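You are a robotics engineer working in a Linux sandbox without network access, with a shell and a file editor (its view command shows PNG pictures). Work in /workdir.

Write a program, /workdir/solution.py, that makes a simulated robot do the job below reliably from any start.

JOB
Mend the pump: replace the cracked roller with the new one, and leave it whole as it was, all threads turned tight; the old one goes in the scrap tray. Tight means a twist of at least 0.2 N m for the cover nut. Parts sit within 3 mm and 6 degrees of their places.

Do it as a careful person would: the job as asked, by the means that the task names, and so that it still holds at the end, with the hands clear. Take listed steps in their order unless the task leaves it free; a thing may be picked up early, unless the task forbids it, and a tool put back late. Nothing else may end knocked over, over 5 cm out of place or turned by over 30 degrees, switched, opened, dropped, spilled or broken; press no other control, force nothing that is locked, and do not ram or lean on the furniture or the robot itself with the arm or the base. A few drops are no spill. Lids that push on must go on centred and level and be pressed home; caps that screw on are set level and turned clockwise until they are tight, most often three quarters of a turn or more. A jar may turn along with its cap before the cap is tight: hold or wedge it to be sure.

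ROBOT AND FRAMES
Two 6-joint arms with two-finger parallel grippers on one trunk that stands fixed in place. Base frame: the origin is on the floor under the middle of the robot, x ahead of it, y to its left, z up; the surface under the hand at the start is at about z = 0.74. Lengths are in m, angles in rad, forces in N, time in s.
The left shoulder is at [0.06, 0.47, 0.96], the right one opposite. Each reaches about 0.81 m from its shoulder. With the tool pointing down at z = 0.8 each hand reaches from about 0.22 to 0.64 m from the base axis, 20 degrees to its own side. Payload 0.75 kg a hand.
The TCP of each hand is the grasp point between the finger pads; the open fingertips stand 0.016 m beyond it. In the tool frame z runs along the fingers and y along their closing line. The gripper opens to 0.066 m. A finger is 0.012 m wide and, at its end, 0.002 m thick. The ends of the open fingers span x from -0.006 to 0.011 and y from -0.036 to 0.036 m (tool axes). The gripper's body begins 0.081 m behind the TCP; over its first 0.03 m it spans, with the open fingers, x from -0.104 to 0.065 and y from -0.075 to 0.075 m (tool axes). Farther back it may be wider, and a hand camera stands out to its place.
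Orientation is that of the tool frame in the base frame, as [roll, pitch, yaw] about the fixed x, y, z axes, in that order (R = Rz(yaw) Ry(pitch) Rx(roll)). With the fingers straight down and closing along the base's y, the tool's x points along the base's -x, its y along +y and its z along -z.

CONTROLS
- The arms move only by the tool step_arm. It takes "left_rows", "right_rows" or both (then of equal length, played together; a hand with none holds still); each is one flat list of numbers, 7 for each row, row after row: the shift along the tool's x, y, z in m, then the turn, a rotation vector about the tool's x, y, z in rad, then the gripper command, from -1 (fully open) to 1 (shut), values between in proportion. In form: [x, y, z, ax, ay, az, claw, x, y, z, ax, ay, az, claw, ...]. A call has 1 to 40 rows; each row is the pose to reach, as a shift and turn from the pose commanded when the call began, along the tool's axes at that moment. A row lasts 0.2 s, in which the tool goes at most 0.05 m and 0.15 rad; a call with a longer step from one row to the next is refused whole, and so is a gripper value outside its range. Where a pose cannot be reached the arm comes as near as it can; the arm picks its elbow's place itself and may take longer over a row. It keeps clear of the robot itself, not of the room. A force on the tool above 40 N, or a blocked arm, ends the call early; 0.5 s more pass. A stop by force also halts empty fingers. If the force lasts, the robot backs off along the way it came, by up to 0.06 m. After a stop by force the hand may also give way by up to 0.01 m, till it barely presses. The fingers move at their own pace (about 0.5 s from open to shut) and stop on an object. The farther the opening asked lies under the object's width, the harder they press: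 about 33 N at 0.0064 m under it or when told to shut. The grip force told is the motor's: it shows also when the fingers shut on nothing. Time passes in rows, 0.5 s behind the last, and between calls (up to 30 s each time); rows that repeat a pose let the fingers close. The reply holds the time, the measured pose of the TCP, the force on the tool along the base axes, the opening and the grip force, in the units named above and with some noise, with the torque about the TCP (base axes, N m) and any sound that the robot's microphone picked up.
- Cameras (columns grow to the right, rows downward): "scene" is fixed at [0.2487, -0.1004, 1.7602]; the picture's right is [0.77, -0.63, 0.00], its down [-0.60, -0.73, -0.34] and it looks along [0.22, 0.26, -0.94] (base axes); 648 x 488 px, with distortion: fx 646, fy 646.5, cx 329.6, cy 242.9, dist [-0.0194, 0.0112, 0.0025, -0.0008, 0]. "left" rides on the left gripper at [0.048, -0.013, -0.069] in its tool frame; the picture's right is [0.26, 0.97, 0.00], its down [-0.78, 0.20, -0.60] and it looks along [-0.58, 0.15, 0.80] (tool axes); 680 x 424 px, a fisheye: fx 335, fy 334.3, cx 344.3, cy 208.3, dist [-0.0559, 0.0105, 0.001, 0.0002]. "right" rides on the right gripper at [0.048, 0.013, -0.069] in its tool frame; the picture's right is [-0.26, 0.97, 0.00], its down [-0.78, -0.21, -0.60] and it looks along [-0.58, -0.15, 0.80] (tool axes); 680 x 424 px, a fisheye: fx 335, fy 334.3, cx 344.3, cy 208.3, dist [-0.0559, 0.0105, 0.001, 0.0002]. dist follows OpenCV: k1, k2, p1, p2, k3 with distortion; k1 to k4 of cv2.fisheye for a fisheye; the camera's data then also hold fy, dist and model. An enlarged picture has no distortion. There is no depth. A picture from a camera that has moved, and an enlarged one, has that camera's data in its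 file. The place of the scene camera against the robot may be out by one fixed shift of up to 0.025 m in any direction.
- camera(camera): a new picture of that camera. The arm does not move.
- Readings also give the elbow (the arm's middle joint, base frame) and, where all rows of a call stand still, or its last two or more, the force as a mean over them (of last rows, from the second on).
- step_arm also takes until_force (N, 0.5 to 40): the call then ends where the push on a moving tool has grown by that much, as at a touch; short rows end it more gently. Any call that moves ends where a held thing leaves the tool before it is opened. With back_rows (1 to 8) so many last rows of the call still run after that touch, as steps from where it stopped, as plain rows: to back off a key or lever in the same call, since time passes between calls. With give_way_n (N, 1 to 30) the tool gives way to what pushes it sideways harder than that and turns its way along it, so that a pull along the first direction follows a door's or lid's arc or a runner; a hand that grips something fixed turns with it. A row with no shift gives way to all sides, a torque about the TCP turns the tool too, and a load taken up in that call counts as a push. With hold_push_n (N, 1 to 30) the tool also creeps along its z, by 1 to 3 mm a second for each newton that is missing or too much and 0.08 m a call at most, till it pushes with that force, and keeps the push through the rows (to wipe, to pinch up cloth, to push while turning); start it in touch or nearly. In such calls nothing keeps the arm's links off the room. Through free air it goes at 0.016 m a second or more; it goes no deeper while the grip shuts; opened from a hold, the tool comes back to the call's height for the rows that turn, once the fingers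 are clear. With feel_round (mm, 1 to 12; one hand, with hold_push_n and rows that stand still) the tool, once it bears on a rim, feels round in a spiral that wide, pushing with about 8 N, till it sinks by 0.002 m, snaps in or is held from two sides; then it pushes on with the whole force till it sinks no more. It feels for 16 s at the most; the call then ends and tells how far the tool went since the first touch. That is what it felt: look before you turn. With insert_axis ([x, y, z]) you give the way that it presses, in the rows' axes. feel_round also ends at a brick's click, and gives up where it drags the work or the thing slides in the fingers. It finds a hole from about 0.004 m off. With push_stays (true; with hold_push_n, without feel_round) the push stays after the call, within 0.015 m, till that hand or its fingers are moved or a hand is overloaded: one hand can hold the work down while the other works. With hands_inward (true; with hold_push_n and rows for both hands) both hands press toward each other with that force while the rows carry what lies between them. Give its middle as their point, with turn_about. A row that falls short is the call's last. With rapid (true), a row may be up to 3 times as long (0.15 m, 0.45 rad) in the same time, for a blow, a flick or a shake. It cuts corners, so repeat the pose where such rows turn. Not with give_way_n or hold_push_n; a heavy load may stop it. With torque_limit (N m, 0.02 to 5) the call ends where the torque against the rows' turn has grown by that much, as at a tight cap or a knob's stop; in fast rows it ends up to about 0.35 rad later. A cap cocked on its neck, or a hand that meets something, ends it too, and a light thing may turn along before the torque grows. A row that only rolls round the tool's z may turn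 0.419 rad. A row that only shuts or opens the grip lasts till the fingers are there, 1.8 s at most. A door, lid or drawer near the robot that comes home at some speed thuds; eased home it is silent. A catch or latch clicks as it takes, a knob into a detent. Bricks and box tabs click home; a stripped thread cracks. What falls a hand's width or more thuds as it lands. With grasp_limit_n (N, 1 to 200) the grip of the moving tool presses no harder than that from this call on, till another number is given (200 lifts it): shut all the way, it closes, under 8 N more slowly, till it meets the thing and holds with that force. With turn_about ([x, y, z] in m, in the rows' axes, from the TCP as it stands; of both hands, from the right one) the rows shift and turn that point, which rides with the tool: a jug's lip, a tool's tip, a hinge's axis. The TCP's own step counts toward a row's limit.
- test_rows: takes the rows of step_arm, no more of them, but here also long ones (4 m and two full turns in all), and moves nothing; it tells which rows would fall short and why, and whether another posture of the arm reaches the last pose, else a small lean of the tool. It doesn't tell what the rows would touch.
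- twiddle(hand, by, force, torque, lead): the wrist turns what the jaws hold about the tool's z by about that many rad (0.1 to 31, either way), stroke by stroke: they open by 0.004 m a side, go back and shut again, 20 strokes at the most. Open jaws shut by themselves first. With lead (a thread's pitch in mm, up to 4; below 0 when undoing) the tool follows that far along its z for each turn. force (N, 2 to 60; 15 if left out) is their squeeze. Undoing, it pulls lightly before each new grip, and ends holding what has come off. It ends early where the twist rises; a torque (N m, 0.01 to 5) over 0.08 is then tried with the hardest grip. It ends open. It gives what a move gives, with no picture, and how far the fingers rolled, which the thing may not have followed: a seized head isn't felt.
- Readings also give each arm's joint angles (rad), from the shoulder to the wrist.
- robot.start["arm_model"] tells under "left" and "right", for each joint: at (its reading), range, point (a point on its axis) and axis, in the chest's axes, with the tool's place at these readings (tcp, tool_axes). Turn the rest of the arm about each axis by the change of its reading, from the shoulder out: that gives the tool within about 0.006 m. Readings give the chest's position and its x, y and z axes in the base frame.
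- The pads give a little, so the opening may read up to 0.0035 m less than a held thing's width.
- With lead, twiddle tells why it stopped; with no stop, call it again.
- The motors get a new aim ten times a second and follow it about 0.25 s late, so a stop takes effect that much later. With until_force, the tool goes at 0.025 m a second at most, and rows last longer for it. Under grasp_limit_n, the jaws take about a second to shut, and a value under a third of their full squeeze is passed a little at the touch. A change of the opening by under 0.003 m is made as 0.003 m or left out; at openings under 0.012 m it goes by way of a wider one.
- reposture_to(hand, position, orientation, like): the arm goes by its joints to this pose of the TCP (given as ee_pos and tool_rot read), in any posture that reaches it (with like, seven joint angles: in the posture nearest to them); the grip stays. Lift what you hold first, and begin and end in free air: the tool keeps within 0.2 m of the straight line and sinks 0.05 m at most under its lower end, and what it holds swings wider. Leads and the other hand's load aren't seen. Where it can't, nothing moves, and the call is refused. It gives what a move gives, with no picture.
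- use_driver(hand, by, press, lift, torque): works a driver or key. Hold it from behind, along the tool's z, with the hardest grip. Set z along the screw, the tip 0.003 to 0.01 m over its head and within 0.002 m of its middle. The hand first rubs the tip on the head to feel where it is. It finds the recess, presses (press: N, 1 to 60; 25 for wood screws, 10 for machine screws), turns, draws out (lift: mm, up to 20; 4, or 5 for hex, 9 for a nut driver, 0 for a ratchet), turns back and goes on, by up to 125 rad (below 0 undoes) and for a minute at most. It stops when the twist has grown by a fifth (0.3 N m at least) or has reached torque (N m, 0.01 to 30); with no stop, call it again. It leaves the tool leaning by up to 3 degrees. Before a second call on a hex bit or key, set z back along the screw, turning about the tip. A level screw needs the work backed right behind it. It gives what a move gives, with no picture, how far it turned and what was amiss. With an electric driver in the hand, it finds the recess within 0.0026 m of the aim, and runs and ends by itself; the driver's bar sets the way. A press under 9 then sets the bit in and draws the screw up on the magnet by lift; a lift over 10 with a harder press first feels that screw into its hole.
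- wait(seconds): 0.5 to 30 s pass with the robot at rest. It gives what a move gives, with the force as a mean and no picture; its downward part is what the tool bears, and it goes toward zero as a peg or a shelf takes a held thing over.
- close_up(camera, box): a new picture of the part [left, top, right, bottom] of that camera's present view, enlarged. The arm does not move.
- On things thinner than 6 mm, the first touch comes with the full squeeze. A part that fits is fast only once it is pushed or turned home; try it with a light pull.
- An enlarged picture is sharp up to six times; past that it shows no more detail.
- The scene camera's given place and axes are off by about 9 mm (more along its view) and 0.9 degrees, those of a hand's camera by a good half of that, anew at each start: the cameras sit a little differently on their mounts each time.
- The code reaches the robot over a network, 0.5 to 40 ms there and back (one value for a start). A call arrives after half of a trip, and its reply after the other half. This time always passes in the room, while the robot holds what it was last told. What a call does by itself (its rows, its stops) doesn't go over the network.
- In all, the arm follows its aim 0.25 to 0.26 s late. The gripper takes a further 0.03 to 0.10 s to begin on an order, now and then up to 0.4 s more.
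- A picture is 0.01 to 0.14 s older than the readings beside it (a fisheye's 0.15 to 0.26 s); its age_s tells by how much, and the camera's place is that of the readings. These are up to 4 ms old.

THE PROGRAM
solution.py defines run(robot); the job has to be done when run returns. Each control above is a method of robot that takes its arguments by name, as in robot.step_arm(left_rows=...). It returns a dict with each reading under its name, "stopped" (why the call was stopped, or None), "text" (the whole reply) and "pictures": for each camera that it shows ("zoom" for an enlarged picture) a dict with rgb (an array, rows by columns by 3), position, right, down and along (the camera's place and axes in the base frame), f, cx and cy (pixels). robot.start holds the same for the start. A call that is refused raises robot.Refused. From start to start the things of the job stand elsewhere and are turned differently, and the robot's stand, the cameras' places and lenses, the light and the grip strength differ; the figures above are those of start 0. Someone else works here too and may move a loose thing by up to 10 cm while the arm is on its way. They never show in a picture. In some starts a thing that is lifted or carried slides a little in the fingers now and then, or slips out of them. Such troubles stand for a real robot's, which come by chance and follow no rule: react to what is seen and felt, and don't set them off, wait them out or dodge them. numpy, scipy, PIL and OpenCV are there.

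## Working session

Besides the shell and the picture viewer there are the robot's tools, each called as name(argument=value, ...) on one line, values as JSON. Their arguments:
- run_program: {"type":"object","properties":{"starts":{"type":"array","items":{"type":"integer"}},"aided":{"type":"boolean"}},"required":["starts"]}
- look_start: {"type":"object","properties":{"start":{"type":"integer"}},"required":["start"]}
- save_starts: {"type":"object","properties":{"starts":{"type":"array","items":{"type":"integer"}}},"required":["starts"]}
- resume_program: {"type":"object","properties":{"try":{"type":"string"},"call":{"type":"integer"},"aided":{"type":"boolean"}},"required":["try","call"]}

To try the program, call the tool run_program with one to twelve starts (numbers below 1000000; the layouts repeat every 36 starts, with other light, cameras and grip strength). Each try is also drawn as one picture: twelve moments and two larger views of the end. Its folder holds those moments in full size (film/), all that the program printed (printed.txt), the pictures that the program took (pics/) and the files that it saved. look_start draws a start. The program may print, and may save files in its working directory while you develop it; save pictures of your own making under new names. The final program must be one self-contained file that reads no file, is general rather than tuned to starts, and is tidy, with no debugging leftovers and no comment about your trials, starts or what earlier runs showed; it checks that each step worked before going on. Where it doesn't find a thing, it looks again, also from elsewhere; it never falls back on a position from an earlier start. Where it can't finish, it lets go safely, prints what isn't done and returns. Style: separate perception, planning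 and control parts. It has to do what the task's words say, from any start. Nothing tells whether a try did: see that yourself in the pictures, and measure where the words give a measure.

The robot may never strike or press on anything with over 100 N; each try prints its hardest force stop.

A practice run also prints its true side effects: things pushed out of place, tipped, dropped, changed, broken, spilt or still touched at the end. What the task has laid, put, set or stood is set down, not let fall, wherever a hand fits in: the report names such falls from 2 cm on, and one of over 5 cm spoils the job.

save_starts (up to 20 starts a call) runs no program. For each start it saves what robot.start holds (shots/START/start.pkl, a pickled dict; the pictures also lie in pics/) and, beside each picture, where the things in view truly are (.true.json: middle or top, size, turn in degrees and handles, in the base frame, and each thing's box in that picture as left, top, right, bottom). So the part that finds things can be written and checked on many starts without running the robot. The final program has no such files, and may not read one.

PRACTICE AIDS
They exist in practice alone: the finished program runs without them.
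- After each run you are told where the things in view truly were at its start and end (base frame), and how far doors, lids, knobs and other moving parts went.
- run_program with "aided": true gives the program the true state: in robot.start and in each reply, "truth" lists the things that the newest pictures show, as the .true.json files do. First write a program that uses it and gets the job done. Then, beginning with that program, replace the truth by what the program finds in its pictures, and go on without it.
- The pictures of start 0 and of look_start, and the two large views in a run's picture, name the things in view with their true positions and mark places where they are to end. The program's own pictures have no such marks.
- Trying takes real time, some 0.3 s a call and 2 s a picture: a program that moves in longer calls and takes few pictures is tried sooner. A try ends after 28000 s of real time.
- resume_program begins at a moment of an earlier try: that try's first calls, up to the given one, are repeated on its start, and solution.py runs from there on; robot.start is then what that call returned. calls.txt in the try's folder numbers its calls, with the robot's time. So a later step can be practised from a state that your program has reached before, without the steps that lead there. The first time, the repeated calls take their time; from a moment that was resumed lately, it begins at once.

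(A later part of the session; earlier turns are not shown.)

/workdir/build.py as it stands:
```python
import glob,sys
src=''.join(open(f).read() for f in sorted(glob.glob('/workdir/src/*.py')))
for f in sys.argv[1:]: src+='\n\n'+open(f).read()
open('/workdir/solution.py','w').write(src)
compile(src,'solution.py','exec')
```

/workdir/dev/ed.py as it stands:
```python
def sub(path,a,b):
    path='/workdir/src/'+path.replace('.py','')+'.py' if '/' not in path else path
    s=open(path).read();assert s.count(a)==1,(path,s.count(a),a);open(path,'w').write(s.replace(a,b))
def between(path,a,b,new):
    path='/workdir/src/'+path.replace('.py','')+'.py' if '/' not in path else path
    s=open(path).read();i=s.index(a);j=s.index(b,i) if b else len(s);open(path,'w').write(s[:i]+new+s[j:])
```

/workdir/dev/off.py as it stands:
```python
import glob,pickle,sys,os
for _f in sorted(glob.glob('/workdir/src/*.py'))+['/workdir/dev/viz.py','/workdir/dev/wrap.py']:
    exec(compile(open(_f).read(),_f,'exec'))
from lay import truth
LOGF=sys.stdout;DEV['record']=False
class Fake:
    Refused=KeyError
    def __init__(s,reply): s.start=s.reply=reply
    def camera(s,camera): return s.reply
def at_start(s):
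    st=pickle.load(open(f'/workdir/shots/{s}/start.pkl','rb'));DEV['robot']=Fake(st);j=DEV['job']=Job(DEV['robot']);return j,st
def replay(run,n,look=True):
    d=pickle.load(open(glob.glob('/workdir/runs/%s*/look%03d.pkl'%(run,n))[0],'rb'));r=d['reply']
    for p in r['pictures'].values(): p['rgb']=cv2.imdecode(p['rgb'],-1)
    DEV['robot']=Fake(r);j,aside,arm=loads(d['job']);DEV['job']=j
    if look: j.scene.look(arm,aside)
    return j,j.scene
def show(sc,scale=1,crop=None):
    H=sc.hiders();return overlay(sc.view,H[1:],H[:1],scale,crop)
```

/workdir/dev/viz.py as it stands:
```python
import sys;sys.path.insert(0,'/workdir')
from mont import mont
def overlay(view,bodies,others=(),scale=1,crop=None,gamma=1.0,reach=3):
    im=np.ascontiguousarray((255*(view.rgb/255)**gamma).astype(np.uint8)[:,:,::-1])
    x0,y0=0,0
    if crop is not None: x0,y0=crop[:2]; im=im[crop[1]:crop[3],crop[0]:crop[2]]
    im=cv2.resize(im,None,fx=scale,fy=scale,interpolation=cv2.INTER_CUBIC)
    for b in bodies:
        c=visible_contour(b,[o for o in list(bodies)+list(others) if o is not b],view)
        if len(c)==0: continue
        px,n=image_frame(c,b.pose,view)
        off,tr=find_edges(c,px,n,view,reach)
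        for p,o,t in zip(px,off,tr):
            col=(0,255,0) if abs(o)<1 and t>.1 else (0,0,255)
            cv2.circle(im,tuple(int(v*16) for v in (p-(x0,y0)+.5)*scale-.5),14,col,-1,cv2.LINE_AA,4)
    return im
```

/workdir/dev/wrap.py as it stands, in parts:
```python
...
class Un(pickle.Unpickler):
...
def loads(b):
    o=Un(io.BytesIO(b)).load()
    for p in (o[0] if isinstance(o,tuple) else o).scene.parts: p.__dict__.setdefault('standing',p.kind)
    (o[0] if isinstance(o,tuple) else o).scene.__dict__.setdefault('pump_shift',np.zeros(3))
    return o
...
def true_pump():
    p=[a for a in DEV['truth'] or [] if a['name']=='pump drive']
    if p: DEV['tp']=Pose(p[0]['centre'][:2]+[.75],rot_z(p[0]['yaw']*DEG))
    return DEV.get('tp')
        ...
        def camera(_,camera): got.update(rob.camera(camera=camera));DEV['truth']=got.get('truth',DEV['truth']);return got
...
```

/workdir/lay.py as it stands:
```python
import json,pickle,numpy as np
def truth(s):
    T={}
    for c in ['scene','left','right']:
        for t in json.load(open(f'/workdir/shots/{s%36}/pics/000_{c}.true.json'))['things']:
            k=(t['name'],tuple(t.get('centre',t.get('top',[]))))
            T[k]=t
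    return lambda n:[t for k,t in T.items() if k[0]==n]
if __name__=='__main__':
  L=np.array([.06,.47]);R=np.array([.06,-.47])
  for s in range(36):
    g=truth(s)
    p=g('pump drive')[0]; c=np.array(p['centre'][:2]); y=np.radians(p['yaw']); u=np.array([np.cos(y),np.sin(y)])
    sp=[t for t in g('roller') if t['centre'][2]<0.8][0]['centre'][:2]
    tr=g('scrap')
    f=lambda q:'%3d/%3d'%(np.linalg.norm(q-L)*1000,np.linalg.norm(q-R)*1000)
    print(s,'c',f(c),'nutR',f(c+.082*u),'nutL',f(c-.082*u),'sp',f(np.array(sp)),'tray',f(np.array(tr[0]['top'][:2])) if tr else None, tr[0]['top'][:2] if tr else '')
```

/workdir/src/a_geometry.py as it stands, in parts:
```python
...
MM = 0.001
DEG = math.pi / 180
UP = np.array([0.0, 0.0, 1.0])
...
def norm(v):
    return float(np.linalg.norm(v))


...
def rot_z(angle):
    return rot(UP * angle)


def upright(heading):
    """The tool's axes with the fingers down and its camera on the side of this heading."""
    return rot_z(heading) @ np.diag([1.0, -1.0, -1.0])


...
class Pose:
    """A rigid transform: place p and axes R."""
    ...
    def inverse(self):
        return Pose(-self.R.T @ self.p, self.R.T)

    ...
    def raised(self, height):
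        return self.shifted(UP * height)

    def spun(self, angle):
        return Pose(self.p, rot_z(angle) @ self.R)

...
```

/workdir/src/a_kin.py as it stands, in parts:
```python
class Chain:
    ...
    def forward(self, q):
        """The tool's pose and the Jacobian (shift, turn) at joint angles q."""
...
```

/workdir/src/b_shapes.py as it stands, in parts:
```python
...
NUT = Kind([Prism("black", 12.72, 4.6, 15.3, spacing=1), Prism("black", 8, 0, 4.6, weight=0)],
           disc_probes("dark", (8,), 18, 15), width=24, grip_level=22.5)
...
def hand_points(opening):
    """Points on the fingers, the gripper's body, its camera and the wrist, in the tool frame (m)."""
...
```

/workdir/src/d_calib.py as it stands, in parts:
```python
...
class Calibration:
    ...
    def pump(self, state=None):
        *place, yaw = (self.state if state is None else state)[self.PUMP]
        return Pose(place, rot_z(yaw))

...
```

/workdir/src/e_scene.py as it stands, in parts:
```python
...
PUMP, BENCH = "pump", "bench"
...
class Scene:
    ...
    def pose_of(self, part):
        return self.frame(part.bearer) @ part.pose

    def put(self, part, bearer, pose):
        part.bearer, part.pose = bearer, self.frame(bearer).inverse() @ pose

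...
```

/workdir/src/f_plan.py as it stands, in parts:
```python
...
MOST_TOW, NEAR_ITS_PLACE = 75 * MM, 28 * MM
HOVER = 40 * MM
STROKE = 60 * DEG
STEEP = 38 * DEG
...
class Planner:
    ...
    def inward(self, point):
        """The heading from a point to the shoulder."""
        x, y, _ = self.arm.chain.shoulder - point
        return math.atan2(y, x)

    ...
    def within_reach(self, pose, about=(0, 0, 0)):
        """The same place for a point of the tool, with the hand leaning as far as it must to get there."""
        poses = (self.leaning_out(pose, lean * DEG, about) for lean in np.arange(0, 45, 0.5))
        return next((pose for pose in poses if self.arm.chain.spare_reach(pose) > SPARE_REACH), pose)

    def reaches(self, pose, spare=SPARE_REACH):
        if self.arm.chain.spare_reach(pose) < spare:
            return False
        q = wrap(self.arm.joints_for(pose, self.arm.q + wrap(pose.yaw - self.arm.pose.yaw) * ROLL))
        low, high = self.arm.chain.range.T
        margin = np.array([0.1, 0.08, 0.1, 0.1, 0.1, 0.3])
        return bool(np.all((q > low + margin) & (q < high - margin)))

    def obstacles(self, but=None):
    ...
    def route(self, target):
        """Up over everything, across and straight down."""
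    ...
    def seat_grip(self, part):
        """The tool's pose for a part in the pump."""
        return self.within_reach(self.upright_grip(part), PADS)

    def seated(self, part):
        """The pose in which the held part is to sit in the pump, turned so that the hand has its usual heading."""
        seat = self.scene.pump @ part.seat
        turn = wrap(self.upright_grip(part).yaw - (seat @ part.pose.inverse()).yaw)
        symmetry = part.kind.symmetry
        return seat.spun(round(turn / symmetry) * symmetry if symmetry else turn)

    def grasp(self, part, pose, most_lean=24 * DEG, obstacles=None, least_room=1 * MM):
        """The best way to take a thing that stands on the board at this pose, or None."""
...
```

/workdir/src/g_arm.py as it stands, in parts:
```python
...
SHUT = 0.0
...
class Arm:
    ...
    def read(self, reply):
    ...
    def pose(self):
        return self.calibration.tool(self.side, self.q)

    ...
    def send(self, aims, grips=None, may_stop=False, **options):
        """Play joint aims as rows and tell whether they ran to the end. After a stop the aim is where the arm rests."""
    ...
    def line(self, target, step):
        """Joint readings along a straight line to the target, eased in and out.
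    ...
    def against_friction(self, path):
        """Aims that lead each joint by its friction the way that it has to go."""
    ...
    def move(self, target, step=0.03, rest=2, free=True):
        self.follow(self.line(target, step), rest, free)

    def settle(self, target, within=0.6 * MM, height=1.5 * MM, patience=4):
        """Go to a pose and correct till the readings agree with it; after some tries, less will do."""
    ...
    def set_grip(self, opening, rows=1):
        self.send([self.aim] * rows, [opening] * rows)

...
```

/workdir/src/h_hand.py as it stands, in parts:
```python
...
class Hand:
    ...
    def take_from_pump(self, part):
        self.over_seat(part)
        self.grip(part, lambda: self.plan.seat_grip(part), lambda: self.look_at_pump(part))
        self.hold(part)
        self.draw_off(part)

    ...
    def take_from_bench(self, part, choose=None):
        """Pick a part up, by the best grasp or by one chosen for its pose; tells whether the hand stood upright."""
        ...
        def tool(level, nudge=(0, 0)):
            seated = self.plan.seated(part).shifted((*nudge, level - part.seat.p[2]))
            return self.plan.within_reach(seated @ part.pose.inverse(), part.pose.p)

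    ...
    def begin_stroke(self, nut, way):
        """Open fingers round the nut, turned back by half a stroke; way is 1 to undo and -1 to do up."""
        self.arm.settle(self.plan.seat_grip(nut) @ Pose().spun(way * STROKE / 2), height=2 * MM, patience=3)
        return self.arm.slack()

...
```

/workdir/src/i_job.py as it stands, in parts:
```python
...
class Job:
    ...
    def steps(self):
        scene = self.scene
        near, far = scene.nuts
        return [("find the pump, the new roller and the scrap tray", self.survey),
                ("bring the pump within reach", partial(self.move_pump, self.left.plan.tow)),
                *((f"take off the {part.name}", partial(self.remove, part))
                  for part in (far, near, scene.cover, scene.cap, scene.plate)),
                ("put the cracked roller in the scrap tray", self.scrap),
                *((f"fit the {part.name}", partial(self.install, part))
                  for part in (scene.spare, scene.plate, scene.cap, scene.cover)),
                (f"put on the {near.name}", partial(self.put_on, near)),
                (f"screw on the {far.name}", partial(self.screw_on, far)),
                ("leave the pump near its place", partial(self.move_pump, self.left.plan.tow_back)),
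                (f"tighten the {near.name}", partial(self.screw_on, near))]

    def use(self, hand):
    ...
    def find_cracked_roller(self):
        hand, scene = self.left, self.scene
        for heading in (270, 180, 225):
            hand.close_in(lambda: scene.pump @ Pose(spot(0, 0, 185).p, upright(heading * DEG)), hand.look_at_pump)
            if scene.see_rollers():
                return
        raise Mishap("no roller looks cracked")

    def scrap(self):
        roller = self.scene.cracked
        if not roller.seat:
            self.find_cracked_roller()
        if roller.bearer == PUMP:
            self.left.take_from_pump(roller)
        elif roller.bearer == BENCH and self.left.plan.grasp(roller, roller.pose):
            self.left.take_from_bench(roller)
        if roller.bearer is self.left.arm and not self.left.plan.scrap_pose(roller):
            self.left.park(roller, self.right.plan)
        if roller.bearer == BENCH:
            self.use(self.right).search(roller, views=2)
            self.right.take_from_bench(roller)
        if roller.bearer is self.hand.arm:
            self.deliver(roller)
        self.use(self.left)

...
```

```bash
cd /workdir/dev && cat > t50.py <<'E'
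import off
from off import *
j,st=at_start(15)
ok,bad=[],[]
for l in open('/workdir/runs/038_start51/reach.txt'):
    s,x,y,t,rest=l.split(' ',4)
    h=getattr(j,s);p=np.array([float(x),float(y),.785]);T=Pose(p,upright(h.plan.inward(p)+float(t)*DEG))
    P=T(hand_points(0.033));m=P[:,0].min()
    if 'every row' in rest: ok.append((m,s,x,y,t))
    elif 'body' in rest: bad.append((m,s,x,y,t,rest.split('short by')[1][:22]))
print(*sorted(ok)[:8],sep='\n');print();print(*sorted(bad)[-14:],sep='\n')
E
python3 t50.py
```

```text
(np.float64(0.10229731921342482), 'left', '0.21', '-0.08', '-90')
(np.float64(0.10229735329912613), 'right', '0.21', '0.08', '90')
(np.float64(0.10234072001025156), 'left', '0.21', '-0.03', '-90')
(np.float64(0.1053206425628053), 'right', '0.21', '-0.3', '130')
(np.float64(0.10533545284535258), 'left', '0.21', '0.3', '-130')
(np.float64(0.12252318305885077), 'left', '0.23', '-0.03', '-90')
(np.float64(0.12252403528652235), 'right', '0.23', '0.03', '90')
(np.float64(0.1228991935167552), 'left', '0.23', '0.03', '-90')

(np.float64(0.14927246025419455), 'right', '0.23', '0.03', '-130', ' 0.008 m and 0.0 rad; ')
(np.float64(0.14927386245953297), 'left', '0.23', '-0.03', '130', ' 0.005 m and 0.0 rad; ')
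(np.float64(0.1494837775823986), 'left', '0.23', '0.2', '0', ' 0.012 m and 0.0 rad; ')
(np.float64(0.14948808809374992), 'right', '0.23', '-0.2', '0', ' 0.012 m and 0.0 rad; ')
(np.float64(0.1497745927508287), 'left', '0.23', '0.2', '-45', ' 0.015 m and 0.0 rad; ')
(np.float64(0.14977947153624158), 'right', '0.23', '-0.2', '45', ' 0.014 m and 0.0 rad; ')
(np.float64(0.15249641387519403), 'left', '0.23', '0.3', '130', ' 0.013 m and 0.0 rad; ')
(np.float64(0.15251133407543815), 'right', '0.23', '-0.3', '-130', ' 0.009 m and 0.0 rad; ')
(np.float64(0.15432170186405708), 'right', '0.23', '-0.3', '-90', ' 0.005 m and 0.0 rad; ')
(np.float64(0.15433957441303942), 'left', '0.23', '0.3', '0', ' 0.007 m and 0.0 rad; ')
(np.float64(0.15433957441303942), 'left', '0.23', '0.3', '90', ' 0.008 m and 0.0 rad; ')
(np.float64(0.15435747314209303), 'right', '0.23', '-0.3', '0', ' 0.005 m and 0.0 rad; ')
(np.float64(0.15498118944962008), 'right', '0.23', '-0.3', '45', ' 0.009 m and 0.0 rad; ')
(np.float64(0.155), 'left', '0.23', '0.3', '-45', ' 0.013 m and 0.0 rad; ')
```

```bash
cd /workdir/dev && python3 - <<'E'
from ed import *
sub('f_plan','''        return bool(np.all((q > low + margin) & (q < high - margin)))
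''','''        clear_of_trunk = self.arm.chain.forward(q)[0](GRIPPER_BODY)[0] > TRUNK_REACH
        return bool(clear_of_trunk and np.all((q > low + margin) & (q < high - margin)))
''')
sub('f_plan','''HOVER = 40 * MM
''','''GRIPPER_BODY, TRUNK_REACH = (0, 0, -90 * MM), 0.25
HOVER = 40 * MM
''')
sub('h_hand','''        self.arm.settle(self.plan.seat_grip(nut) @ Pose().spun(way * STROKE / 2), height=2 * MM, patience=3)
''','''        target = self.plan.seat_grip(nut) @ Pose().spun(way * STROKE / 2)
        if norm((target.p - self.arm.pose.p)[:2]) > 3 * MM:
            self.arm.settle(target.raised(16 * MM), within=1.2 * MM, height=3 * MM)
        self.arm.settle(target, height=2 * MM, patience=3)
''')
sub('i_job','''                ("put the cracked roller in the scrap tray", self.scrap),
''','''                ("take out the cracked roller", self.take_out_roller),
''')
sub('i_job','''                (f"tighten the {near.name}", partial(self.screw_on, near))]
''','''                (f"tighten the {near.name}", partial(self.screw_on, near)),
                ("put the cracked roller in the scrap tray", self.scrap)]
''')
between('i_job','''    def scrap(self):''','''        if roller.bearer is self.left.arm and''','''    def take_out_roller(self):
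        """The cracked roller goes straight on to the tray; after a mishap it waits till the board is clear."""
        roller = self.scene.cracked
        if not roller.seat:
            self.find_cracked_roller()
        if roller.bearer == PUMP:
            self.left.take_from_pump(roller)
            self.scrap()

    def scrap(self):
        """Take the cracked roller to the tray; where the left hand cannot reach that, by way of the right."""
        roller = self.scene.cracked
        if roller.bearer == BENCH and self.left.plan.grasp(roller, roller.pose):
            self.left.take_from_bench(roller)
''')
E
sed -n 32,60p t17.py; (timeout 570 python3 t17.py $(seq 0 17) > /tmp/a.txt 2>&1 &  timeout 570 python3 t17.py $(seq 18 35) > /tmp/b.txt 2>&1; wait); cat /tmp/a.txt /tmp/b.txt | cut -c1-150
```

```text
            hold(p);sc.put(p,BENCH,P.parking(p));far=max(far,norm(p.pose.p[:2]-(.06,.47)))
        sc.cracked.seat=spot(0,-25,82);sc.cracked.fitted();sc.parts+=[Part('r',ROLLER,spot(*q,82)).fitted() for q in PINS[1:]];hold(sc.cracked)
        T=P.scrap_pose(sc.cracked)
        if T: out.append('L%d'%(angle_between(T.axis,-UP)/DEG))
        else:
            q=P.parking(sc.cracked,j.right.plan);out.append('hand%d'%(angle_between(q.axis,UP)/DEG));sc.put(sc.cracked,BENCH,Pose(q.p));T=j.right.plan.grasp(sc.cracked,sc.cracked.pose);out.append('Rg%d'%(angle_between(T.axis,-UP)/DEG));hold(sc.cracked,j.right,T)
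            T=j.right.plan.scrap_pose(sc.cracked);out.append('R%d'%(angle_between(T.axis,-UP)/DEG) if T else 'NO R');sc.put(sc.cracked,BENCH,Pose(q.p))
        T=P.grasp(sc.spare,sc.spare.pose);out.append('spare %d h%d room %d'%(angle_between(T.axis,-UP)/DEG,wrap(T.yaw-P.inward(T.p))/DEG,1000*P.hand_room(T,.033,P.obstacles(sc.spare),sc.board())) if T else 'NO SPARE GRASP')
    except Mishap as e: out.append(str(e))
    print(*out,'far %d'%(far*1000),'%.0fs'%(time.time()-t0))
    im=np.dstack([sc.board()*150+50,bd*0+50,bd*0+50]).astype(np.uint8)
    for b,c in [(b,(255,255,255)) for b in P.obstacles()]: im[clearance(pts,[b]).reshape(bd.shape)<0]=c
    im[np.abs(np.linalg.norm(GRID-(.06,.47),axis=2)-.58)<.002]=(0,0,255)
    im=np.ascontiguousarray(im[30:180,50:300][::-1,::-1]);cv2.putText(im,str(s),(3,14),0,.5,(0,255,0));ims.append(im)
mont(ims,6,250)
0 lean 0.0 hand0 Rg0 R2 spare 0 h0 room 19 far 412 4s
1 lean 0.0 L12 spare 0 h-78 room 8 far 524 11s
2 lean 0.0 L13 spare 0 h0 room 29 far 498 4s
3 lean 0.0 L11 spare 0 h0 room 22 far 528 8s
4 lean 0.0 L17 spare 0 h0 room 16 far 529 5s
5 lean 0.0 L20 spare 0 h0 room 23 far 556 10s
6 lean 0.0 L21 spare 0 h0 room 44 far 576 11s
7 lean 0.0 L26 spare 0 h0 room 14 far 484 6s
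8 tow left  41 -> 39 mm 5 deg lean 0.0 hand0 Rg0 R18 spare 0 h0 room 20 far 518 5s
9 lean 0.0 L9 spare 0 h0 room 26 far 461 2s
10 lean 0.0 L16 spare 0 h36 room 11 far 492 7s
11 lean 1.0 L21 spare 0 h0 room 12 far 524 3s
12 tow left  34 -> 31 mm 5 deg lean 0.0 hand0 Rg0 R2 spare 0 h0 room 26 far 509 7s
13 lean 0.0 L0 spare 0 h0 room 12 far 528 3s
14 lean 0.0 hand0 Rg0 R0 spare 0 h0 room 26 far 519 8s
15 lean 0.0 hand11 Rg0 R0 spare 0 h0 room 31 far 570 9s
16 lean 0.0 L24 spare 0 h0 room 12 far 524 2s
17 lean 0.0 L8 spare 0 h0 room 15 far 434 3s
18 lean 0.0 hand0 Rg0 R0 spare 4 h-78 room 8 far 549 2s
19 lean 0.0 L9 spare 12 h0 room 9 far 520 7s
20 lean 0.0 L16 spare 0 h0 room 27 far 471 4s
21 lean 0.0 L18 spare 0 h0 room 8 far 518 2s
22 lean 0.0 L0 spare 0 h0 room 23 far 481 4s
23 lean 0.0 L2 spare 0 h0 room 20 far 491 8s
24 lean 0.0 L32 spare 7 h35 room 1 far 528 10s
25 lean 0.0 L25 spare 0 h0 room 26 far 528 3s
26 lean 0.0 L14 spare 0 h-144 room 4 far 493 7s
27 lean 2.0 hand0 Rg0 R0 spare 0 h0 room 48 far 520 4s
28 tow left  55 -> 54 mm 4 deg lean 0.0 hand2 Rg0 R29 spare 0 h0 room 24 far 556 11s
29 tow right 25 -> 16 mm -8 deg lean 0.0 hand0 Rg0 R0 spare 0 h0 room 16 far 478 5s
30 lean 0.0 L0 spare 0 h0 room 22 far 471 4s
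31 lean 0.0 hand0 Rg0 R0 spare 0 h0 room 26 far 517 4s
32 lean 0.0 L11 spare 0 h0 room 25 far 500 5s
33 lean 0.0 L0 spare 0 h0 room 47 far 518 2s
34 lean 0.0 L28 spare 0 h0 room 11 far 473 2s
35 tow left  48 -> 45 mm 8 deg lean 0.0 hand0 Rg0 R1 spare 16 h-6 room 12 far 489 3s
```

```bash
cd /workdir && cat dev/inj.py dev/x.py; sed -n 1,150p src/b_shapes.py | head -150; grep -n 'STEP 8' runs/037_start114/log.txt
```

```text
# fault injection: drop named parts once, right after they have been lifted
DROPS=DEV.setdefault('drops',{})
def inject(cls,name):
    f=getattr(cls,name)
    def g(s,part,*a,**k):
        r=f(s,part,*a,**k)
        how=DROPS.pop((name,part.name),None)
        if how:
            height,lean=how;T=s.arm.pose.raised(height*MM);s.arm.move(T,.02)
            if lean: s.arm.move(T.turned(T.R[:,1]*lean*DEG,T(PADS)),.02)
            log('INJECT drop',part.name);s.arm.set_grip(.05,8);s.arm.move(s.plan.within_reach(s.arm.pose.raised(.05)),.02);raise Mishap('injected drop')
        return r
    setattr(cls,name,g)
inject(Hand,'take_from_bench');inject(Hand,'take_from_pump')
DEV.update(resume='026_start91',first=8,last=9)
DROPS['take_from_bench','new roller']=(-17,-44)


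# ============================================================================ shapes of the things

COLOURS = {
    "board": (65, 100, 135), "white": (200, 197, 182), "dark": (62, 62, 62), "black": (42, 42, 42),
    "red": (150, 55, 50), "steel": (140, 148, 152), "roller": (172, 172, 166), "brown": (100, 72, 48),
    "yellow": (170, 135, 15), "tube": (170, 160, 130), "hole": (25, 25, 25), "unknown": (0, 0, 0),
    "glass": (0, 0, 0),
}
MATERIALS = list(COLOURS)
PALETTE = np.array([COLOURS[name] for name in MATERIALS], float)


@dataclass(frozen=True)
class Prism:
    """An upright prism with round corners (a cylinder where half is zero), in mm."""
    colour: str
    radius: float
    bottom: float
    top: float
    at: tuple = (0.0, 0.0)
    half: tuple = (0.0, 0.0)
    fillet: float = 0.0
    bore: float = 0.0
    weight: float = 1.0
    spacing: float = 2.0

    def moved(self, x, y, z):
        return replace(self, at=(self.at[0] + x, self.at[1] + y), bottom=self.bottom + z, top=self.top + z)

    def distance(self, points):
        """How far points lie outside the cross-section."""
        x, y = (np.abs(points[:, k] - self.at[k]) - self.half[k] for k in (0, 1))
        return np.hypot(np.maximum(x, 0), np.maximum(y, 0)) + np.minimum(np.maximum(x, y), 0) - self.radius

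    def skin(self):
        flat = self.outline(self.radius)[0]
        return np.vstack([np.column_stack([flat, np.full(len(flat), z)]) for z in (self.bottom, self.top)])

    def outline(self, radius):
        """Points round the cross-section, and their outward normals."""
        a, b = self.half
        count = max(5, int(self.radius * math.pi / 2 / self.spacing))
        points, normals = [], []
        for k, corner in enumerate(np.array([(a, b), (-a, b), (-a, -b), (a, -b)])):
            angles = (k + (np.arange(count) + 0.5) / count) * math.pi / 2
            arc = np.column_stack([np.cos(angles), np.sin(angles)])
            points.append(corner + radius * arc)
            normals.append(arc)
            side = np.round([-math.sin(k * math.pi / 2), math.cos(k * math.pi / 2)])
            steps = np.arange(self.spacing / 2, 2 * (b if k % 2 else a), self.spacing)
            points.append(corner + radius * side + np.outer(steps, [-side[1], side[0]]))
            normals.append(np.tile(side, (len(steps), 1)))
        return np.vstack(points) + self.at, np.vstack(normals)

    def edges(self, eye):
        """The outer contour as seen from eye: points and outward normals."""
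        points, normals = [], []
        flat, out = self.outline(self.radius - self.fillet)
        for level, sign in ((self.top - self.fillet, 1), (self.bottom + self.fillet, -1)):
            across = np.sum((eye[:2] - flat) * out, axis=1)
            along = sign * (eye[2] - level)
            spread = np.arccos(np.clip(self.fillet / np.hypot(across, along), -1, 1))
            for side in (1, -1):
                phi = wrap(np.arctan2(along, across) + side * spread)
                ok = (phi >= 0) & (phi <= math.pi / 2)
                n = np.column_stack([out[ok] * np.cos(phi[ok])[:, None], sign * np.sin(phi[ok])])
                points.append(np.column_stack([flat[ok], np.full(ok.sum(), level)]) + self.fillet * n)
                normals.append(n)
        levels = np.arange(self.bottom + self.fillet + 0.75, self.top - self.fillet - 0.5, self.spacing)
        for signs in np.array([(1, 1), (-1, 1), (-1, -1), (1, -1)]):
            centre = signs * self.half + self.at
            to_eye = eye[:2] - centre
            if norm(to_eye) > self.radius:
                for side in (1, -1):
                    phi = math.atan2(to_eye[1], to_eye[0]) + side * math.acos(self.radius / norm(to_eye))
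                    n = np.array([math.cos(phi), math.sin(phi), 0.0])
                    if np.all(n[:2] * signs >= 0):
                        points.append(np.append(centre, 0) + self.radius * n + np.outer(levels, UP))
                        normals.append(np.tile(n, (len(levels), 1)))
        return np.vstack(points), np.vstack(normals)

    def hit(self, eye, rays):
        """How far along each ray it is first met (inf if never)."""
        start = eye - (*self.at, (self.top + self.bottom) / 2)
        size = np.array([self.half[0] + self.radius, self.half[1] + self.radius, (self.top - self.bottom) / 2])
        size = size - 0.15 * self.fillet
        safe = np.where(np.abs(rays) < 1e-9, 1e-9, rays)
        first, second = (-size - start) / safe, (size - start) / safe
        enter, leave = np.minimum(first, second).max(axis=1), np.maximum(first, second).min(axis=1)
        if self.half == (0.0, 0.0):
            a = np.sum(safe[:, :2] ** 2, axis=1)
            middle = -(safe[:, :2] @ start[:2]) / a
            gap = start[:2] @ start[:2] / a - middle ** 2
            width = np.sqrt(np.maximum(self.radius ** 2 / a - gap, 0))
            enter, leave = np.maximum(enter, middle - width), np.minimum(leave, middle + width)
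            width = np.sqrt(np.maximum(self.bore ** 2 / a - gap, 0))
            enter = np.where(np.abs(enter - middle) < width, middle + width, enter)
        return np.where((enter < leave) & (enter > 0), enter, np.inf)


@dataclass(frozen=True)
class Barrel:
    """An upright cylinder laid on its side, along y."""
    prism: Prism
    weight: float = 1.0

    @property
    def colour(self):
        return self.prism.colour

    @property
    def pose(self):
        return Pose((0, -self.prism.top / 2, self.prism.radius), rot((-math.pi / 2, 0, 0)))

    def edges(self, eye):
        points, normals = self.prism.edges(self.pose.inverse()(eye))
        return self.pose(points), normals @ self.pose.R.T

    def hit(self, eye, rays):
        return self.prism.hit(self.pose.inverse()(eye), rays @ self.pose.R)


class Hull:
    """A convex solid, in mm, that only hides things."""
    colour, weight = "unknown", 0.0

    def __init__(self, corners):
        self.corners = np.array(corners, float)
        self.planes = np.unique(ConvexHull(corners).equations.round(6), axis=0)

    def skin(self):
        return np.linspace(self.corners[:, None], self.corners, 12).reshape(-1, 3)

    def hit(self, eye, rays):
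        slope = rays @ self.planes[:, :3].T
        slope = np.where(np.abs(slope) < 1e-9, 1e-9, slope)
        t = -(self.planes[:, :3] @ eye + self.planes[:, 3]) / slope
        enter = np.where(slope < 0, t, -np.inf).max(axis=1)
        leave = np.where(slope > 0, t, np.inf).min(axis=1)
        return np.where((enter < leave) & (leave > 0), np.maximum(enter, 0), np.inf)


@dataclass(frozen=True)
class Ridge:
    """A straight contour, in mm, with the solid on the side away from outward."""
    start: tuple
    end: tuple
    outward: tuple
199:STEP 8 fit the new roller t=532.8
```

```bash
cd /workdir && cat src/c_fit.py | sed -n 1,194p
```

```text
# ============================================================================ perception: pictures and contours

class View:
    """One picture with its lens and the pose of its camera (x right, y down, z ahead)."""

    def __init__(self, picture, pose=None):
        self.rgb = np.asarray(picture["rgb"], np.float32)
        self.smooth = cv2.GaussianBlur(self.rgb, (0, 0), 0.8)
        self.pose = pose or camera_pose(picture)
        self.focal = np.array([picture["f"], picture.get("fy", picture["f"])], float)
        self.centre = np.array([picture["cx"], picture["cy"]], float) - PIXEL_MIDDLE
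        self.model, self.dist = picture.get("model"), np.asarray(picture.get("dist", np.zeros(5)), float)
        self.size = np.array(self.rgb.shape[1::-1])

    def project(self, points):
        """Pixels of points; far outside the picture for those that the lens cannot see."""
        local = (np.asarray(points, float) - self.pose.p) @ self.pose.R
        xy = local[..., :2] / np.maximum(local[..., 2:], 1e-6)
        r = np.maximum(np.linalg.norm(xy, axis=-1, keepdims=True), 1e-9)
        if self.model == "fisheye":
            theta = np.arctan(r)
            xy = xy / r * theta * np.polyval([*self.dist[3::-1], 1], theta ** 2)
            xy = np.where(theta > FISHEYE_RIM, 1e3, xy)
        elif self.model:
            k1, k2, p1, p2 = self.dist[:4]
            x, y = xy[..., :1], xy[..., 1:]
            skew = np.concatenate([2 * p1 * x * y + p2 * (r ** 2 + 2 * x ** 2),
                                   2 * p2 * x * y + p1 * (r ** 2 + 2 * y ** 2)], axis=-1)
            xy = np.where(r > 1.2, 1e3, xy * (1 + k1 * r ** 2 + k2 * r ** 4) + skew)
        return xy * self.focal + self.centre

    def inside(self, pixels, margin=2):
        return np.all((pixels >= margin) & (pixels <= self.size - 1 - margin), axis=-1)

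    def colours(self, pixels):
        """Colours at a 2-D array of pixels."""
        grid = np.clip(pixels, -10, 5000).astype(np.float32)
        return cv2.remap(self.smooth, grid[..., 0], grid[..., 1], cv2.INTER_LINEAR, borderMode=cv2.BORDER_REPLICATE)


PIXEL_MIDDLE = 0.5
FISHEYE_RIM = 58 * DEG


def camera_pose(picture):
    axes = np.column_stack([picture["right"], picture["down"], picture["along"]])
    return Pose(picture["position"], rot(rotvec(axes)))


def cast(bodies, eye, rays, skip=None):
    """Distance to the first solid along each ray, and its material.

    skip is (body, numbers): for each ray, the one solid of that body that it passes through.
    """
    depth, material = np.full(len(rays), np.inf), np.zeros(len(rays), int)
    for body in bodies:
        start, local = body.pose.inverse()(eye) / MM, rays @ body.pose.R
        for number, solid in enumerate(body.solids):
            if solid.colour == "glass":
                continue
            t = solid.hit(start, local) * MM
            nearer = t < depth
            if skip is not None and body is skip[0]:
                nearer &= skip[1] != number
            depth[nearer], material[nearer] = t[nearer], MATERIALS.index(solid.colour)
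    return depth, material


@dataclass
class Contour:
    """Visible contour points of a body (in its frame) and the step in colour expected across each."""
    points: np.ndarray
    normals: np.ndarray
    step: np.ndarray
    weight: np.ndarray

    def __getitem__(self, chosen):
        return Contour(*(values[chosen] for values in vars(self).values()))

    def __len__(self):
        return len(self.points)


def visible_contour(body, others, view):
    eye = view.pose.p
    local_eye = body.pose.inverse()(eye) / MM
    pieces = [(k, s, *s.edges(local_eye)) for k, s in enumerate(body.solids) if s.weight]
    points, normals = (np.concatenate([piece[i] for piece in pieces]) for i in (2, 3))
    number, own, weight, shade = np.vstack([
        np.tile([k, MATERIALS.index(s.colour), s.weight, getattr(s, "shade", 0)], (len(p), 1))
        for k, s, p, _ in pieces]).T
    number, own, points = number.astype(int), own.astype(int), points * MM
    probes = body.pose(points + 0.4 * MM * normals) - eye
    depth, behind = cast([body, *others], eye, unit(probes), (body, number))
    step = np.where(shade[:, None], shade[:, None] * PALETTE[MATERIALS.index("white")], PALETTE[own] - PALETTE[behind])
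    strength = np.linalg.norm(step, axis=1)
    on_board = (behind == 0) & (PALETTE[own].sum(axis=1) > 250)
    step[on_board] -= 0.7 * step[on_board].mean(axis=1, keepdims=True)
    keep = (depth > np.linalg.norm(probes, axis=1) - 1.5 * MM) & (strength > 55)
    keep &= ((behind != MATERIALS.index("unknown")) | (shade != 0)) & view.inside(view.project(body.pose(points)), 4)
    return Contour(points, normals, unit(step), weight)[keep]


def image_frame(contour, pose, view):
    """Pixels of the contour points and their outward normals in the picture."""
    points = pose(contour.points)
    along = np.cross(contour.normals @ pose.R.T, unit(points - view.pose.p))
    pixels = view.project(points)
    tangent = unit(view.project(points + 1e-5 * along) - pixels)
    normal = np.column_stack([tangent[:, 1], -tangent[:, 0]])
    outward = view.project(pose(contour.points + 1e-5 * contour.normals)) - pixels
    return pixels, normal * np.sign(np.sum(normal * outward, axis=1))[:, None]


def edge_responses(contour, pixels, normals, view, reach):
    """For each point, how well the picture steps as expected, from reach pixels inside to reach outside."""
    offsets = np.arange(-reach - 1, reach + 1.01, 0.5)
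    spots = pixels[:, None] + offsets[:, None] * normals[:, None]
    tangents = (normals[:, ::-1] * (1, -1))[:, None]
    colours = sum(view.colours(spots + side * tangents) for side in (-1.2, 0, 1.2)) / 3
    profile = np.einsum("nkc,nc->nk", colours, contour.step)
    slope = (profile[:, :-2] - profile[:, 2:]) * view.inside(spots[:, 1:-1], 1)
    return offsets[1:-1], slope / (colours.mean(axis=(1, 2))[:, None] + 25)


def find_edges(contour, pixels, normals, view, reach):
    """Offsets in pixels to the best edge near each point, and how far each can be trusted (0 to 1)."""
    offsets, response = edge_responses(contour, pixels, normals, view, reach)
    middle = response[:, 1:-1]
    peaks = (middle >= response[:, :-2]) & (middle > response[:, 2:]) & (middle > 0)
    score = np.where(peaks, np.sqrt(np.maximum(middle, 0)) * np.exp(-0.5 * (offsets[1:-1] / reach) ** 2), 0)
    rows, best = np.arange(len(pixels)), score.argmax(axis=1) + 1
    before, peak, after = (response[rows, best + i] for i in (-1, 0, 1))
    fine = 0.25 * (before - after) / np.minimum(before - 2 * peak + after, -1e-9)
    trust = np.clip((peak - 0.012) / 0.05, 0, 1) * (score.max(axis=1) > 0)
    return offsets[best] + np.clip(fine, -0.25, 0.25), trust


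@dataclass
class Fit:
    """A fitted pose, the share of the contour that was found, and the uncertainty (shift, turn)."""
    pose: Pose
    share: float
    count: int
    change: np.ndarray
    covariance: np.ndarray

    def surprise(self, doubt):
        """How unlikely the change is for this doubt: the square of so many standard deviations."""
        return float(self.change @ np.linalg.solve(doubt, self.change))


def fit_body(body, others, views, doubt, pivot, reaches):
    """Move a body till its contour lies on the edges in the views.

    doubt is the covariance of its given pose at the pivot; reaches are the search ranges of the
    rounds, in pixels of a hand camera's plain picture.
    """
    stiffness = np.linalg.inv(doubt)
    change, result = np.zeros(6), Fit(body.pose, 0.0, 0, np.zeros(6), doubt)
    for reach in reaches:
        moved = Body(body.solids, nudged(body.pose, change, pivot))
        rows = []
        for view in views:
            contour = visible_contour(moved, others, view)
            if len(contour) < 5:
                continue
            scale = max(1.0, view.focal[0] / 335) ** (1.0 if reach > 3 else 0.5)
            pixels, normals = image_frame(contour, moved.pose, view)
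            offsets, trust = find_edges(contour, pixels, normals, view, math.ceil(reach * scale))
            slopes = [np.sum((view.project(nudged(body.pose, change + d, pivot)(contour.points)) - pixels) * normals, 1)
                      for d in np.eye(6) * 1e-5]
            slopes = np.column_stack(slopes) / 1e-5
            trust = trust * (np.abs(slopes).max(axis=1) < 1e6)
            rows.append(np.column_stack([slopes / scale, offsets / scale, trust, contour.weight]))
        if not rows:
            return result
        rows = np.vstack(rows)
        slopes, (offsets, trust, weight) = rows[:, :6], rows[:, 6:].T
        step, noise = np.zeros(6), EDGE_NOISE * max(1.0, reach / 4)
        for width in np.geomspace(reach, max(0.5, reach / 6), 8):
            w = trust * weight / (1 + ((offsets - slopes @ step) / width) ** 2) ** 2 / noise ** 2
            information = slopes.T @ (slopes * w[:, None]) + stiffness
            step = np.linalg.solve(information, slopes.T @ (w * offsets) - stiffness @ change)
        change = change + step
        good = (np.abs(offsets - slopes @ step) * weight < 1.0) & (trust > 0.1)
        result = Fit(nudged(body.pose, change, pivot), float(np.average(good, weights=weight)), int(good.sum()),
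                     change, np.linalg.inv(information))
    return result


EDGE_NOISE = 1.0
```

```bash
cd /workdir && grep -n ' 53[0-4]\.[0-9] s' runs/037_start114/calls.txt; cat > dev/x_drop.py <<'E'
def run(robot):
    DEV['robot']=robot;DEV['truth']=robot.start.get('truth');DEV['record']=False
    job=DEV['job']=loads(open('/workdir/runs/037_start114/step08.pkl','rb').read())
    for h in (job.left,job.right): h.arm.read(robot.start)
    sc,h=job.scene,job.left;arm=h.arm;rng=np.random.default_rng(SEED);out=open('drops.txt','w')
    parts=[sc.plate,sc.cap,sc.cover,*sc.nuts,sc.spare]
    for part in [parts[i] for i in rng.permutation(6)]:
        n={'cover':'pump cover','new roller':'roller'}.get(part.name,'cover nut' if part.kind is NUT else part.name)
        for k in range(4):
            try:
                h.take_from_bench(part)
                seat=h.plan.seated(part)
                T=h.plan.within_reach(seat.raised(sc.pump_height+22*MM-part.seat.p[2])@part.pose.inverse())
                poses=h.plan.route(T);arm.move(poses[0],rest=0);path=arm.line(T,.03);cut=rng.integers(0,len(path))
                at=sc.pump.inverse()(sc.calibration.tool('left',path[cut]).p)*1000
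                aims=arm.against_friction(path)+[path[-1]]*8
                arm.send(aims,[SHUT]*cut+[(part.kind.width+8)*MM]*(len(aims)-cut),may_stop=True)
                part.bearer=None;arm.set_grip(.05,5);h.rest()
                tr=robot.camera(camera='scene')['truth'];DEV['truth']=tr;P=true_pump().inverse()
                c=[a for a in tr if a['name']==n and 'centre' in a]
                known=[P.inverse()(sc.pump.inverse()(sc.pose_of(p).p)) for p in sc.parts if p.bearer in (PUMP,BENCH) and p.kind is part.kind]+(DEV.get('old',[]) if part.kind is NUT else [])
                c=[a for a in c if all(norm((np.array(a['centre'])-q)[:2])>.012 for q in known)]
                print(part.name,'from',at,'->',[((P(a['centre'])*1000).round(0),np.round(a['centre'],3).tolist(),a['tilt']) for a in c],file=out,flush=True)
                if len(c)!=1: break
                a=c[0];foot=P(a['centre'])-UP*a['size'][2]/2
                if a['tilt']>3 or abs(foot[2])>.002: DEV['old']=[np.array(a['centre'])] if part.kind is NUT else DEV.get('old',[]);break
                sc.put(part,BENCH,sc.pump@Pose(foot,rot_z(a['yaw']*DEG-DEV['tp'].yaw)))
            except Exception as e:
                print(part.name,'ERR',repr(e),file=out,flush=True);arm.set_grip(.05,5);part.bearer=None;h.rest();break
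E
echo SEED=1 > dev/x.py; python3 build.py dev/wrap.py dev/x_drop.py dev/x.py
```

```text
247:247 530.7 s step_arm
248:248 532.8 s step_arm
249:249 532.9 s camera
250:250 533.9 s step_arm
```

resume_program(try="037_start114", call=248, aided=true)

```text
start 114: the program ran to its end; ended at 713 s after 110 calls; force stops 0; side effects: none; picture: runs/039_start114/film.png
truly, at the start (base frame, m): pump drive middle [0.351, 0.122, 0.821], turned -95.0 degrees; roller middle [0.398, 0.359, 0.765], turned 37.0 degrees; roller middle [0.361, 0.099, 0.847], turned -95.0 degrees; roller middle [0.365, 0.142, 0.847], turned -95.0 degrees; roller plate middle [0.351, 0.122, 0.872], turned -95.0 degrees; pump cover middle [0.351, 0.122, 0.884], turned -95.0 degrees; shaft cap middle [0.351, 0.122, 0.891], turned -95.0 degrees; cover nut middle [0.358, 0.203, 0.858], turned -95.0 degrees; cover nut middle [0.343, 0.04, 0.858], turned -95.0 degrees; cracked roller middle [0.326, 0.124, 0.847], turned -95.0 degrees; scrap top [0.446, -0.071, 0.754], turned -96.0 degrees; sample label middle [0.436, -0.235, 0.815], turned -90.0 degrees; blue kit board middle [0.373, 0.168, 0.745], turned -96.0 degrees; scrap tray middle [0.446, -0.071, 0.763], turned -96.0 degrees; label feeder middle [0.471, -0.235, 0.777], turned -90.0 degrees; brown mailer left inner wall middle [0.315, -0.331, 0.741], turned to 0.0 degrees (shut 90.0, open 0.0)
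truly, at the end (base frame, m): pump drive middle [0.349, 0.121, 0.821], turned -96.0 degrees; roller middle [0.336, 0.165, 0.86], turned 63.0 degrees; roller middle [0.359, 0.098, 0.847], turned -96.0 degrees; roller middle [0.363, 0.142, 0.847], turned -96.0 degrees; roller plate middle [0.447, 0.272, 0.76], turned -116.0 degrees; pump cover middle [0.481, 0.403, 0.799], turned -76.0 degrees; shaft cap middle [0.494, 0.21, 0.758], turned -31.0 degrees; cover nut middle [0.284, 0.052, 0.833], turned 74.0 degrees; cover nut middle [0.394, 0.031, 0.833], turned 111.0 degrees; cracked roller middle [0.444, -0.061, 0.769], turned -85.0 degrees; scrap top [0.447, -0.072, 0.754], turned -96.0 degrees; sample label middle [0.436, -0.235, 0.815], turned -90.0 degrees; brown mailer left inner wall middle [0.315, -0.331, 0.741], turned to 0.0 degrees (shut 90.0, open 0.0); brown mailer left wall top middle [0.315, -0.365, 0.741], turned to 0.0 degrees (shut 90.0, open 0.0); brown mailer left outer wall middle [0.315, -0.4, 0.741], turned to 0.0 degrees (shut 90.0, open 0.0); brown mailer left front ear middle [0.218, -0.405, 0.741], turned to -0.0 degrees (shut 90.0, open 0.0)
truly, parts that move: brown mailer left inner wall turns from 90 (shut) to 0 (open) degrees: 0 at the start, 0 to 0 on the way, 0 at the end; brown mailer left wall top turns from 90 (shut) to 0 (open) degrees: 0 at the start, 0 to 0 on the way, 0 at the end; brown mailer left outer wall turns from 90 (shut) to 0 (open) degrees: 0 at the start, 0 to 0 on the way, 0 at the end; brown mailer left front ear turns from 90 (shut) to 0 (open) degrees: -0 at the start, -0 to -0 on the way, -0 at the end; brown mailer left back ear turns from 90 (shut) to 0 (open) degrees: 0 at the start, 0 to 0 on the way, 0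 at the end
```

```bash
cd /workdir && cat runs/039_start114/drops.txt; echo SEED=2 > dev/x.py; python3 build.py dev/wrap.py dev/x_drop.py dev/x.py
```

```text
right cover nut from [ 78.8   3.7 186.9] -> [(array([85., 54., 83.]), [0.394, 0.031, 0.833], 180)]
roller plate from [-130.5   70.   189.7] -> [(array([-156.,   81.,   14.]), [0.446, 0.268, 0.764], 6)]
cover from [-108.9  -15.4  253.7] -> [(array([-294.,  102.,   49.]), [0.481, 0.403, 0.799], 96)]
shaft cap ERR Mishap('stopped in row 4 (left hand): the held thing left the tool; the commanded pose is now the measured one')
new roller from [-13.7 -22.7 231. ] -> [(array([-42., -18., 110.]), [0.336, 0.165, 0.86], 0)]
left cover nut from [ 45.6 -45.3 218.7] -> [(array([ 75., -57.,  83.]), [0.284, 0.052, 0.833], 0)]
```

resume_program(try="037_start114", call=248, aided=true)

```text
start 114: the program ran to its end; ended at 795 s after 158 calls; force stops 1, the hardest at 41 N; side effects: none; picture: runs/040_start114/film.png
truly, at the start (base frame, m): pump drive middle [0.351, 0.122, 0.821], turned -95.0 degrees; roller middle [0.398, 0.359, 0.765], turned 37.0 degrees; roller middle [0.361, 0.099, 0.847], turned -95.0 degrees; roller middle [0.365, 0.142, 0.847], turned -95.0 degrees; roller plate middle [0.351, 0.122, 0.872], turned -95.0 degrees; pump cover middle [0.351, 0.122, 0.884], turned -95.0 degrees; shaft cap middle [0.351, 0.122, 0.891], turned -95.0 degrees; cover nut middle [0.358, 0.203, 0.858], turned -95.0 degrees; cover nut middle [0.343, 0.04, 0.858], turned -95.0 degrees; cracked roller middle [0.326, 0.124, 0.847], turned -95.0 degrees; scrap top [0.446, -0.071, 0.754], turned -96.0 degrees; sample label middle [0.436, -0.235, 0.815], turned -90.0 degrees; blue kit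 board middle [0.373, 0.168, 0.745], turned -96.0 degrees; scrap tray middle [0.446, -0.071, 0.763], turned -96.0 degrees; label feeder middle [0.471, -0.235, 0.777], turned -90.0 degrees; brown mailer left inner wall middle [0.315, -0.331, 0.741], turned to 0.0 degrees (shut 90.0, open 0.0)
truly, at the end (base frame, m): pump drive middle [0.349, 0.121, 0.821], turned -96.0 degrees; roller middle [0.421, 0.441, 0.761], turned -10.0 degrees; roller middle [0.359, 0.098, 0.847], turned -96.0 degrees; roller middle [0.363, 0.142, 0.847], turned -96.0 degrees; roller plate middle [0.404, 0.194, 0.835], turned -91.0 degrees; pump cover middle [0.568, 0.36, 0.79], turned -109.0 degrees; shaft cap middle [0.489, 0.192, 0.758], turned 20.0 degrees; cover nut middle [0.297, 0.079, 0.838], turned 134.0 degrees; cover nut middle [0.394, -0.03, 0.763], turned 7.0 degrees; cracked roller middle [0.444, -0.061, 0.769], turned -85.0 degrees; scrap top [0.447, -0.072, 0.754], turned -96.0 degrees; sample label middle [0.436, -0.235, 0.815], turned -90.0 degrees; brown mailer left inner wall middle [0.315, -0.331, 0.741], turned to 0.0 degrees (shut 90.0, open 0.0); brown mailer left wall top middle [0.315, -0.365, 0.741], turned to 0.0 degrees (shut 90.0, open 0.0); brown mailer left outer wall middle [0.315, -0.4, 0.741], turned to 0.0 degrees (shut 90.0, open 0.0); brown mailer left front ear middle [0.218, -0.405, 0.741], turned to -0.0 degrees (shut 90.0, open 0.0)
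truly, parts that move: brown mailer left inner wall turns from 90 (shut) to 0 (open) degrees: 0 at the start, 0 to 0 on the way, 0 at the end; brown mailer left wall top turns from 90 (shut) to 0 (open) degrees: 0 at the start, 0 to 0 on the way, 0 at the end; brown mailer left outer wall turns from 90 (shut) to 0 (open) degrees: 0 at the start, 0 to 0 on the way, 0 at the end; brown mailer left front ear turns from 90 (shut) to 0 (open) degrees: -0 at the start, -0 to -0 on the way, -0 at the end
```

```bash
cd /workdir && cat runs/040_start114/drops.txt; grep -h 'left the tool\|thud' runs/0[23][5-7]_start*/log.txt | cut -c1-200 | head -20; grep -l 'left the tool\|thud' runs/0[23][5-7]_start*/log.txt
```

```text
left cover nut from [ 17.1 -33.9 184.9] -> [(array([ 47., -47.,  88.]), [0.297, 0.079, 0.838], 90)]
new roller from [-229.4   21.7  200.6] -> [(array([-243.,   22.,   15.]), [0.396, 0.36, 0.765], 0)]
new roller from [-148.    4.  199.] -> [(array([-178.,    7.,   76.]), [0.375, 0.297, 0.826], 0)]
cover from [-58.9  -6.6 249.1] -> [(array([-256.,  193.,   40.]), [0.568, 0.355, 0.79], 129)]
right cover nut from [ 65.1  17.5 220.1] -> [(array([145.,  61.,  13.]), [0.394, -0.03, 0.763], 90)]
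roller plate from [-36.1  20.4 219.9] -> [(array([-79.,  47.,  85.]), [0.404, 0.195, 0.835], 0)]
shaft cap from [ -0.1   0.  214.7] -> [(array([-86., 141.,   8.]), [0.498, 0.192, 0.758], 0)]
shaft cap from [-64.7 107.1 213.8] -> [(array([-85., 132.,   8.]), [0.489, 0.192, 0.758], 0)]
shaft cap ERR Mishap('stopped in row 2 (left hand): the force on the tool passed its limit at 41 N (the readings are from after the stop); the commanded pose is now the measured one')
  ! t=572.8 stopped in row 5 (left hand): the held thing left the tool; the commanded pose is now the measured one thud False w 0.0 F [-0.4 -0.4  1. ]
MISHAP Mishap('stopped in row 5 (left hand): the held thing left the tool; the commanded pose is now the measured one') t=573
 ! t=643.9 stopped in row 6 (left hand): the held thing left the tool; the commanded pose is now the measured one None False w 0.0 F [ 0.2  0.2 -2. ]
MISHAP Mishap('stopped in row 6 (left hand): the held thing left the tool; the commanded pose is now the measured one') t=644
 ! t=817.6 stopped in row 7 (left hand): the held thing left the tool; the commanded pose is now the measured one thud False w 0.0 F [ 1.3 -1.2 -2.1]
MISHAP Mishap('stopped in row 7 (left hand): the held thing left the tool; the commanded pose is now the measured one') t=818
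 ! t=887.1 stopped in row 7 (left hand): the held thing left the tool; the commanded pose is now the measured one thud False w 0.0 F [-0.1  0.7 -1.7]
MISHAP Mishap('stopped in row 7 (left hand): the held thing left the tool; the commanded pose is now the measured one') t=887
 ! t=1127.7 stopped in row 23 (left hand): the held thing left the tool; the commanded pose is now the measured one None False w 19.5 F [-0.8  0.7 -0.3]
 ! t=799.1 stopped in row 6 (left hand): the held thing left the tool; the commanded pose is now the measured one None False w 0.0 F [ 0.2 -1.2 -1.5]
MISHAP Mishap('stopped in row 6 (left hand): the held thing left the tool; the commanded pose is now the measured one') t=799
 ! t=558.0 stopped in row 24 (left hand): the held thing left the tool; the commanded pose is now the measured one thud False w 20.0 F [ 1.3 -1.5  1.3]
 ! t=661.3 stopped in row 6 (left hand): the held thing left the tool; the commanded pose is now the measured one thud False w 0.0 F [ 0.1  0.2 -2.6]
MISHAP Mishap('stopped in row 6 (left hand): the held thing left the tool; the commanded pose is now the measured one') t=661
 ! t=1324.6 stopped in row 35 (left hand): the held thing left the tool; the commanded pose is now the measured one None False w 21.9 F [ 0.   0.2 -0.4]
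  ! t=512.4 stopped in row 7 (left hand): the held thing left the tool; the commanded pose is now the measured one None False w 0.0 F [-1.6  0.7 -0.4]
MISHAP Mishap('stopped in row 7 (left hand): the held thing left the tool; the commanded pose is now the measured one') t=512
runs/025_start60/log.txt
runs/026_start107/log.txt
runs/026_start78/log.txt
runs/026_start80/log.txt
runs/036_start50/log.txt
runs/036_start63/log.txt
runs/037_start120/log.txt
```

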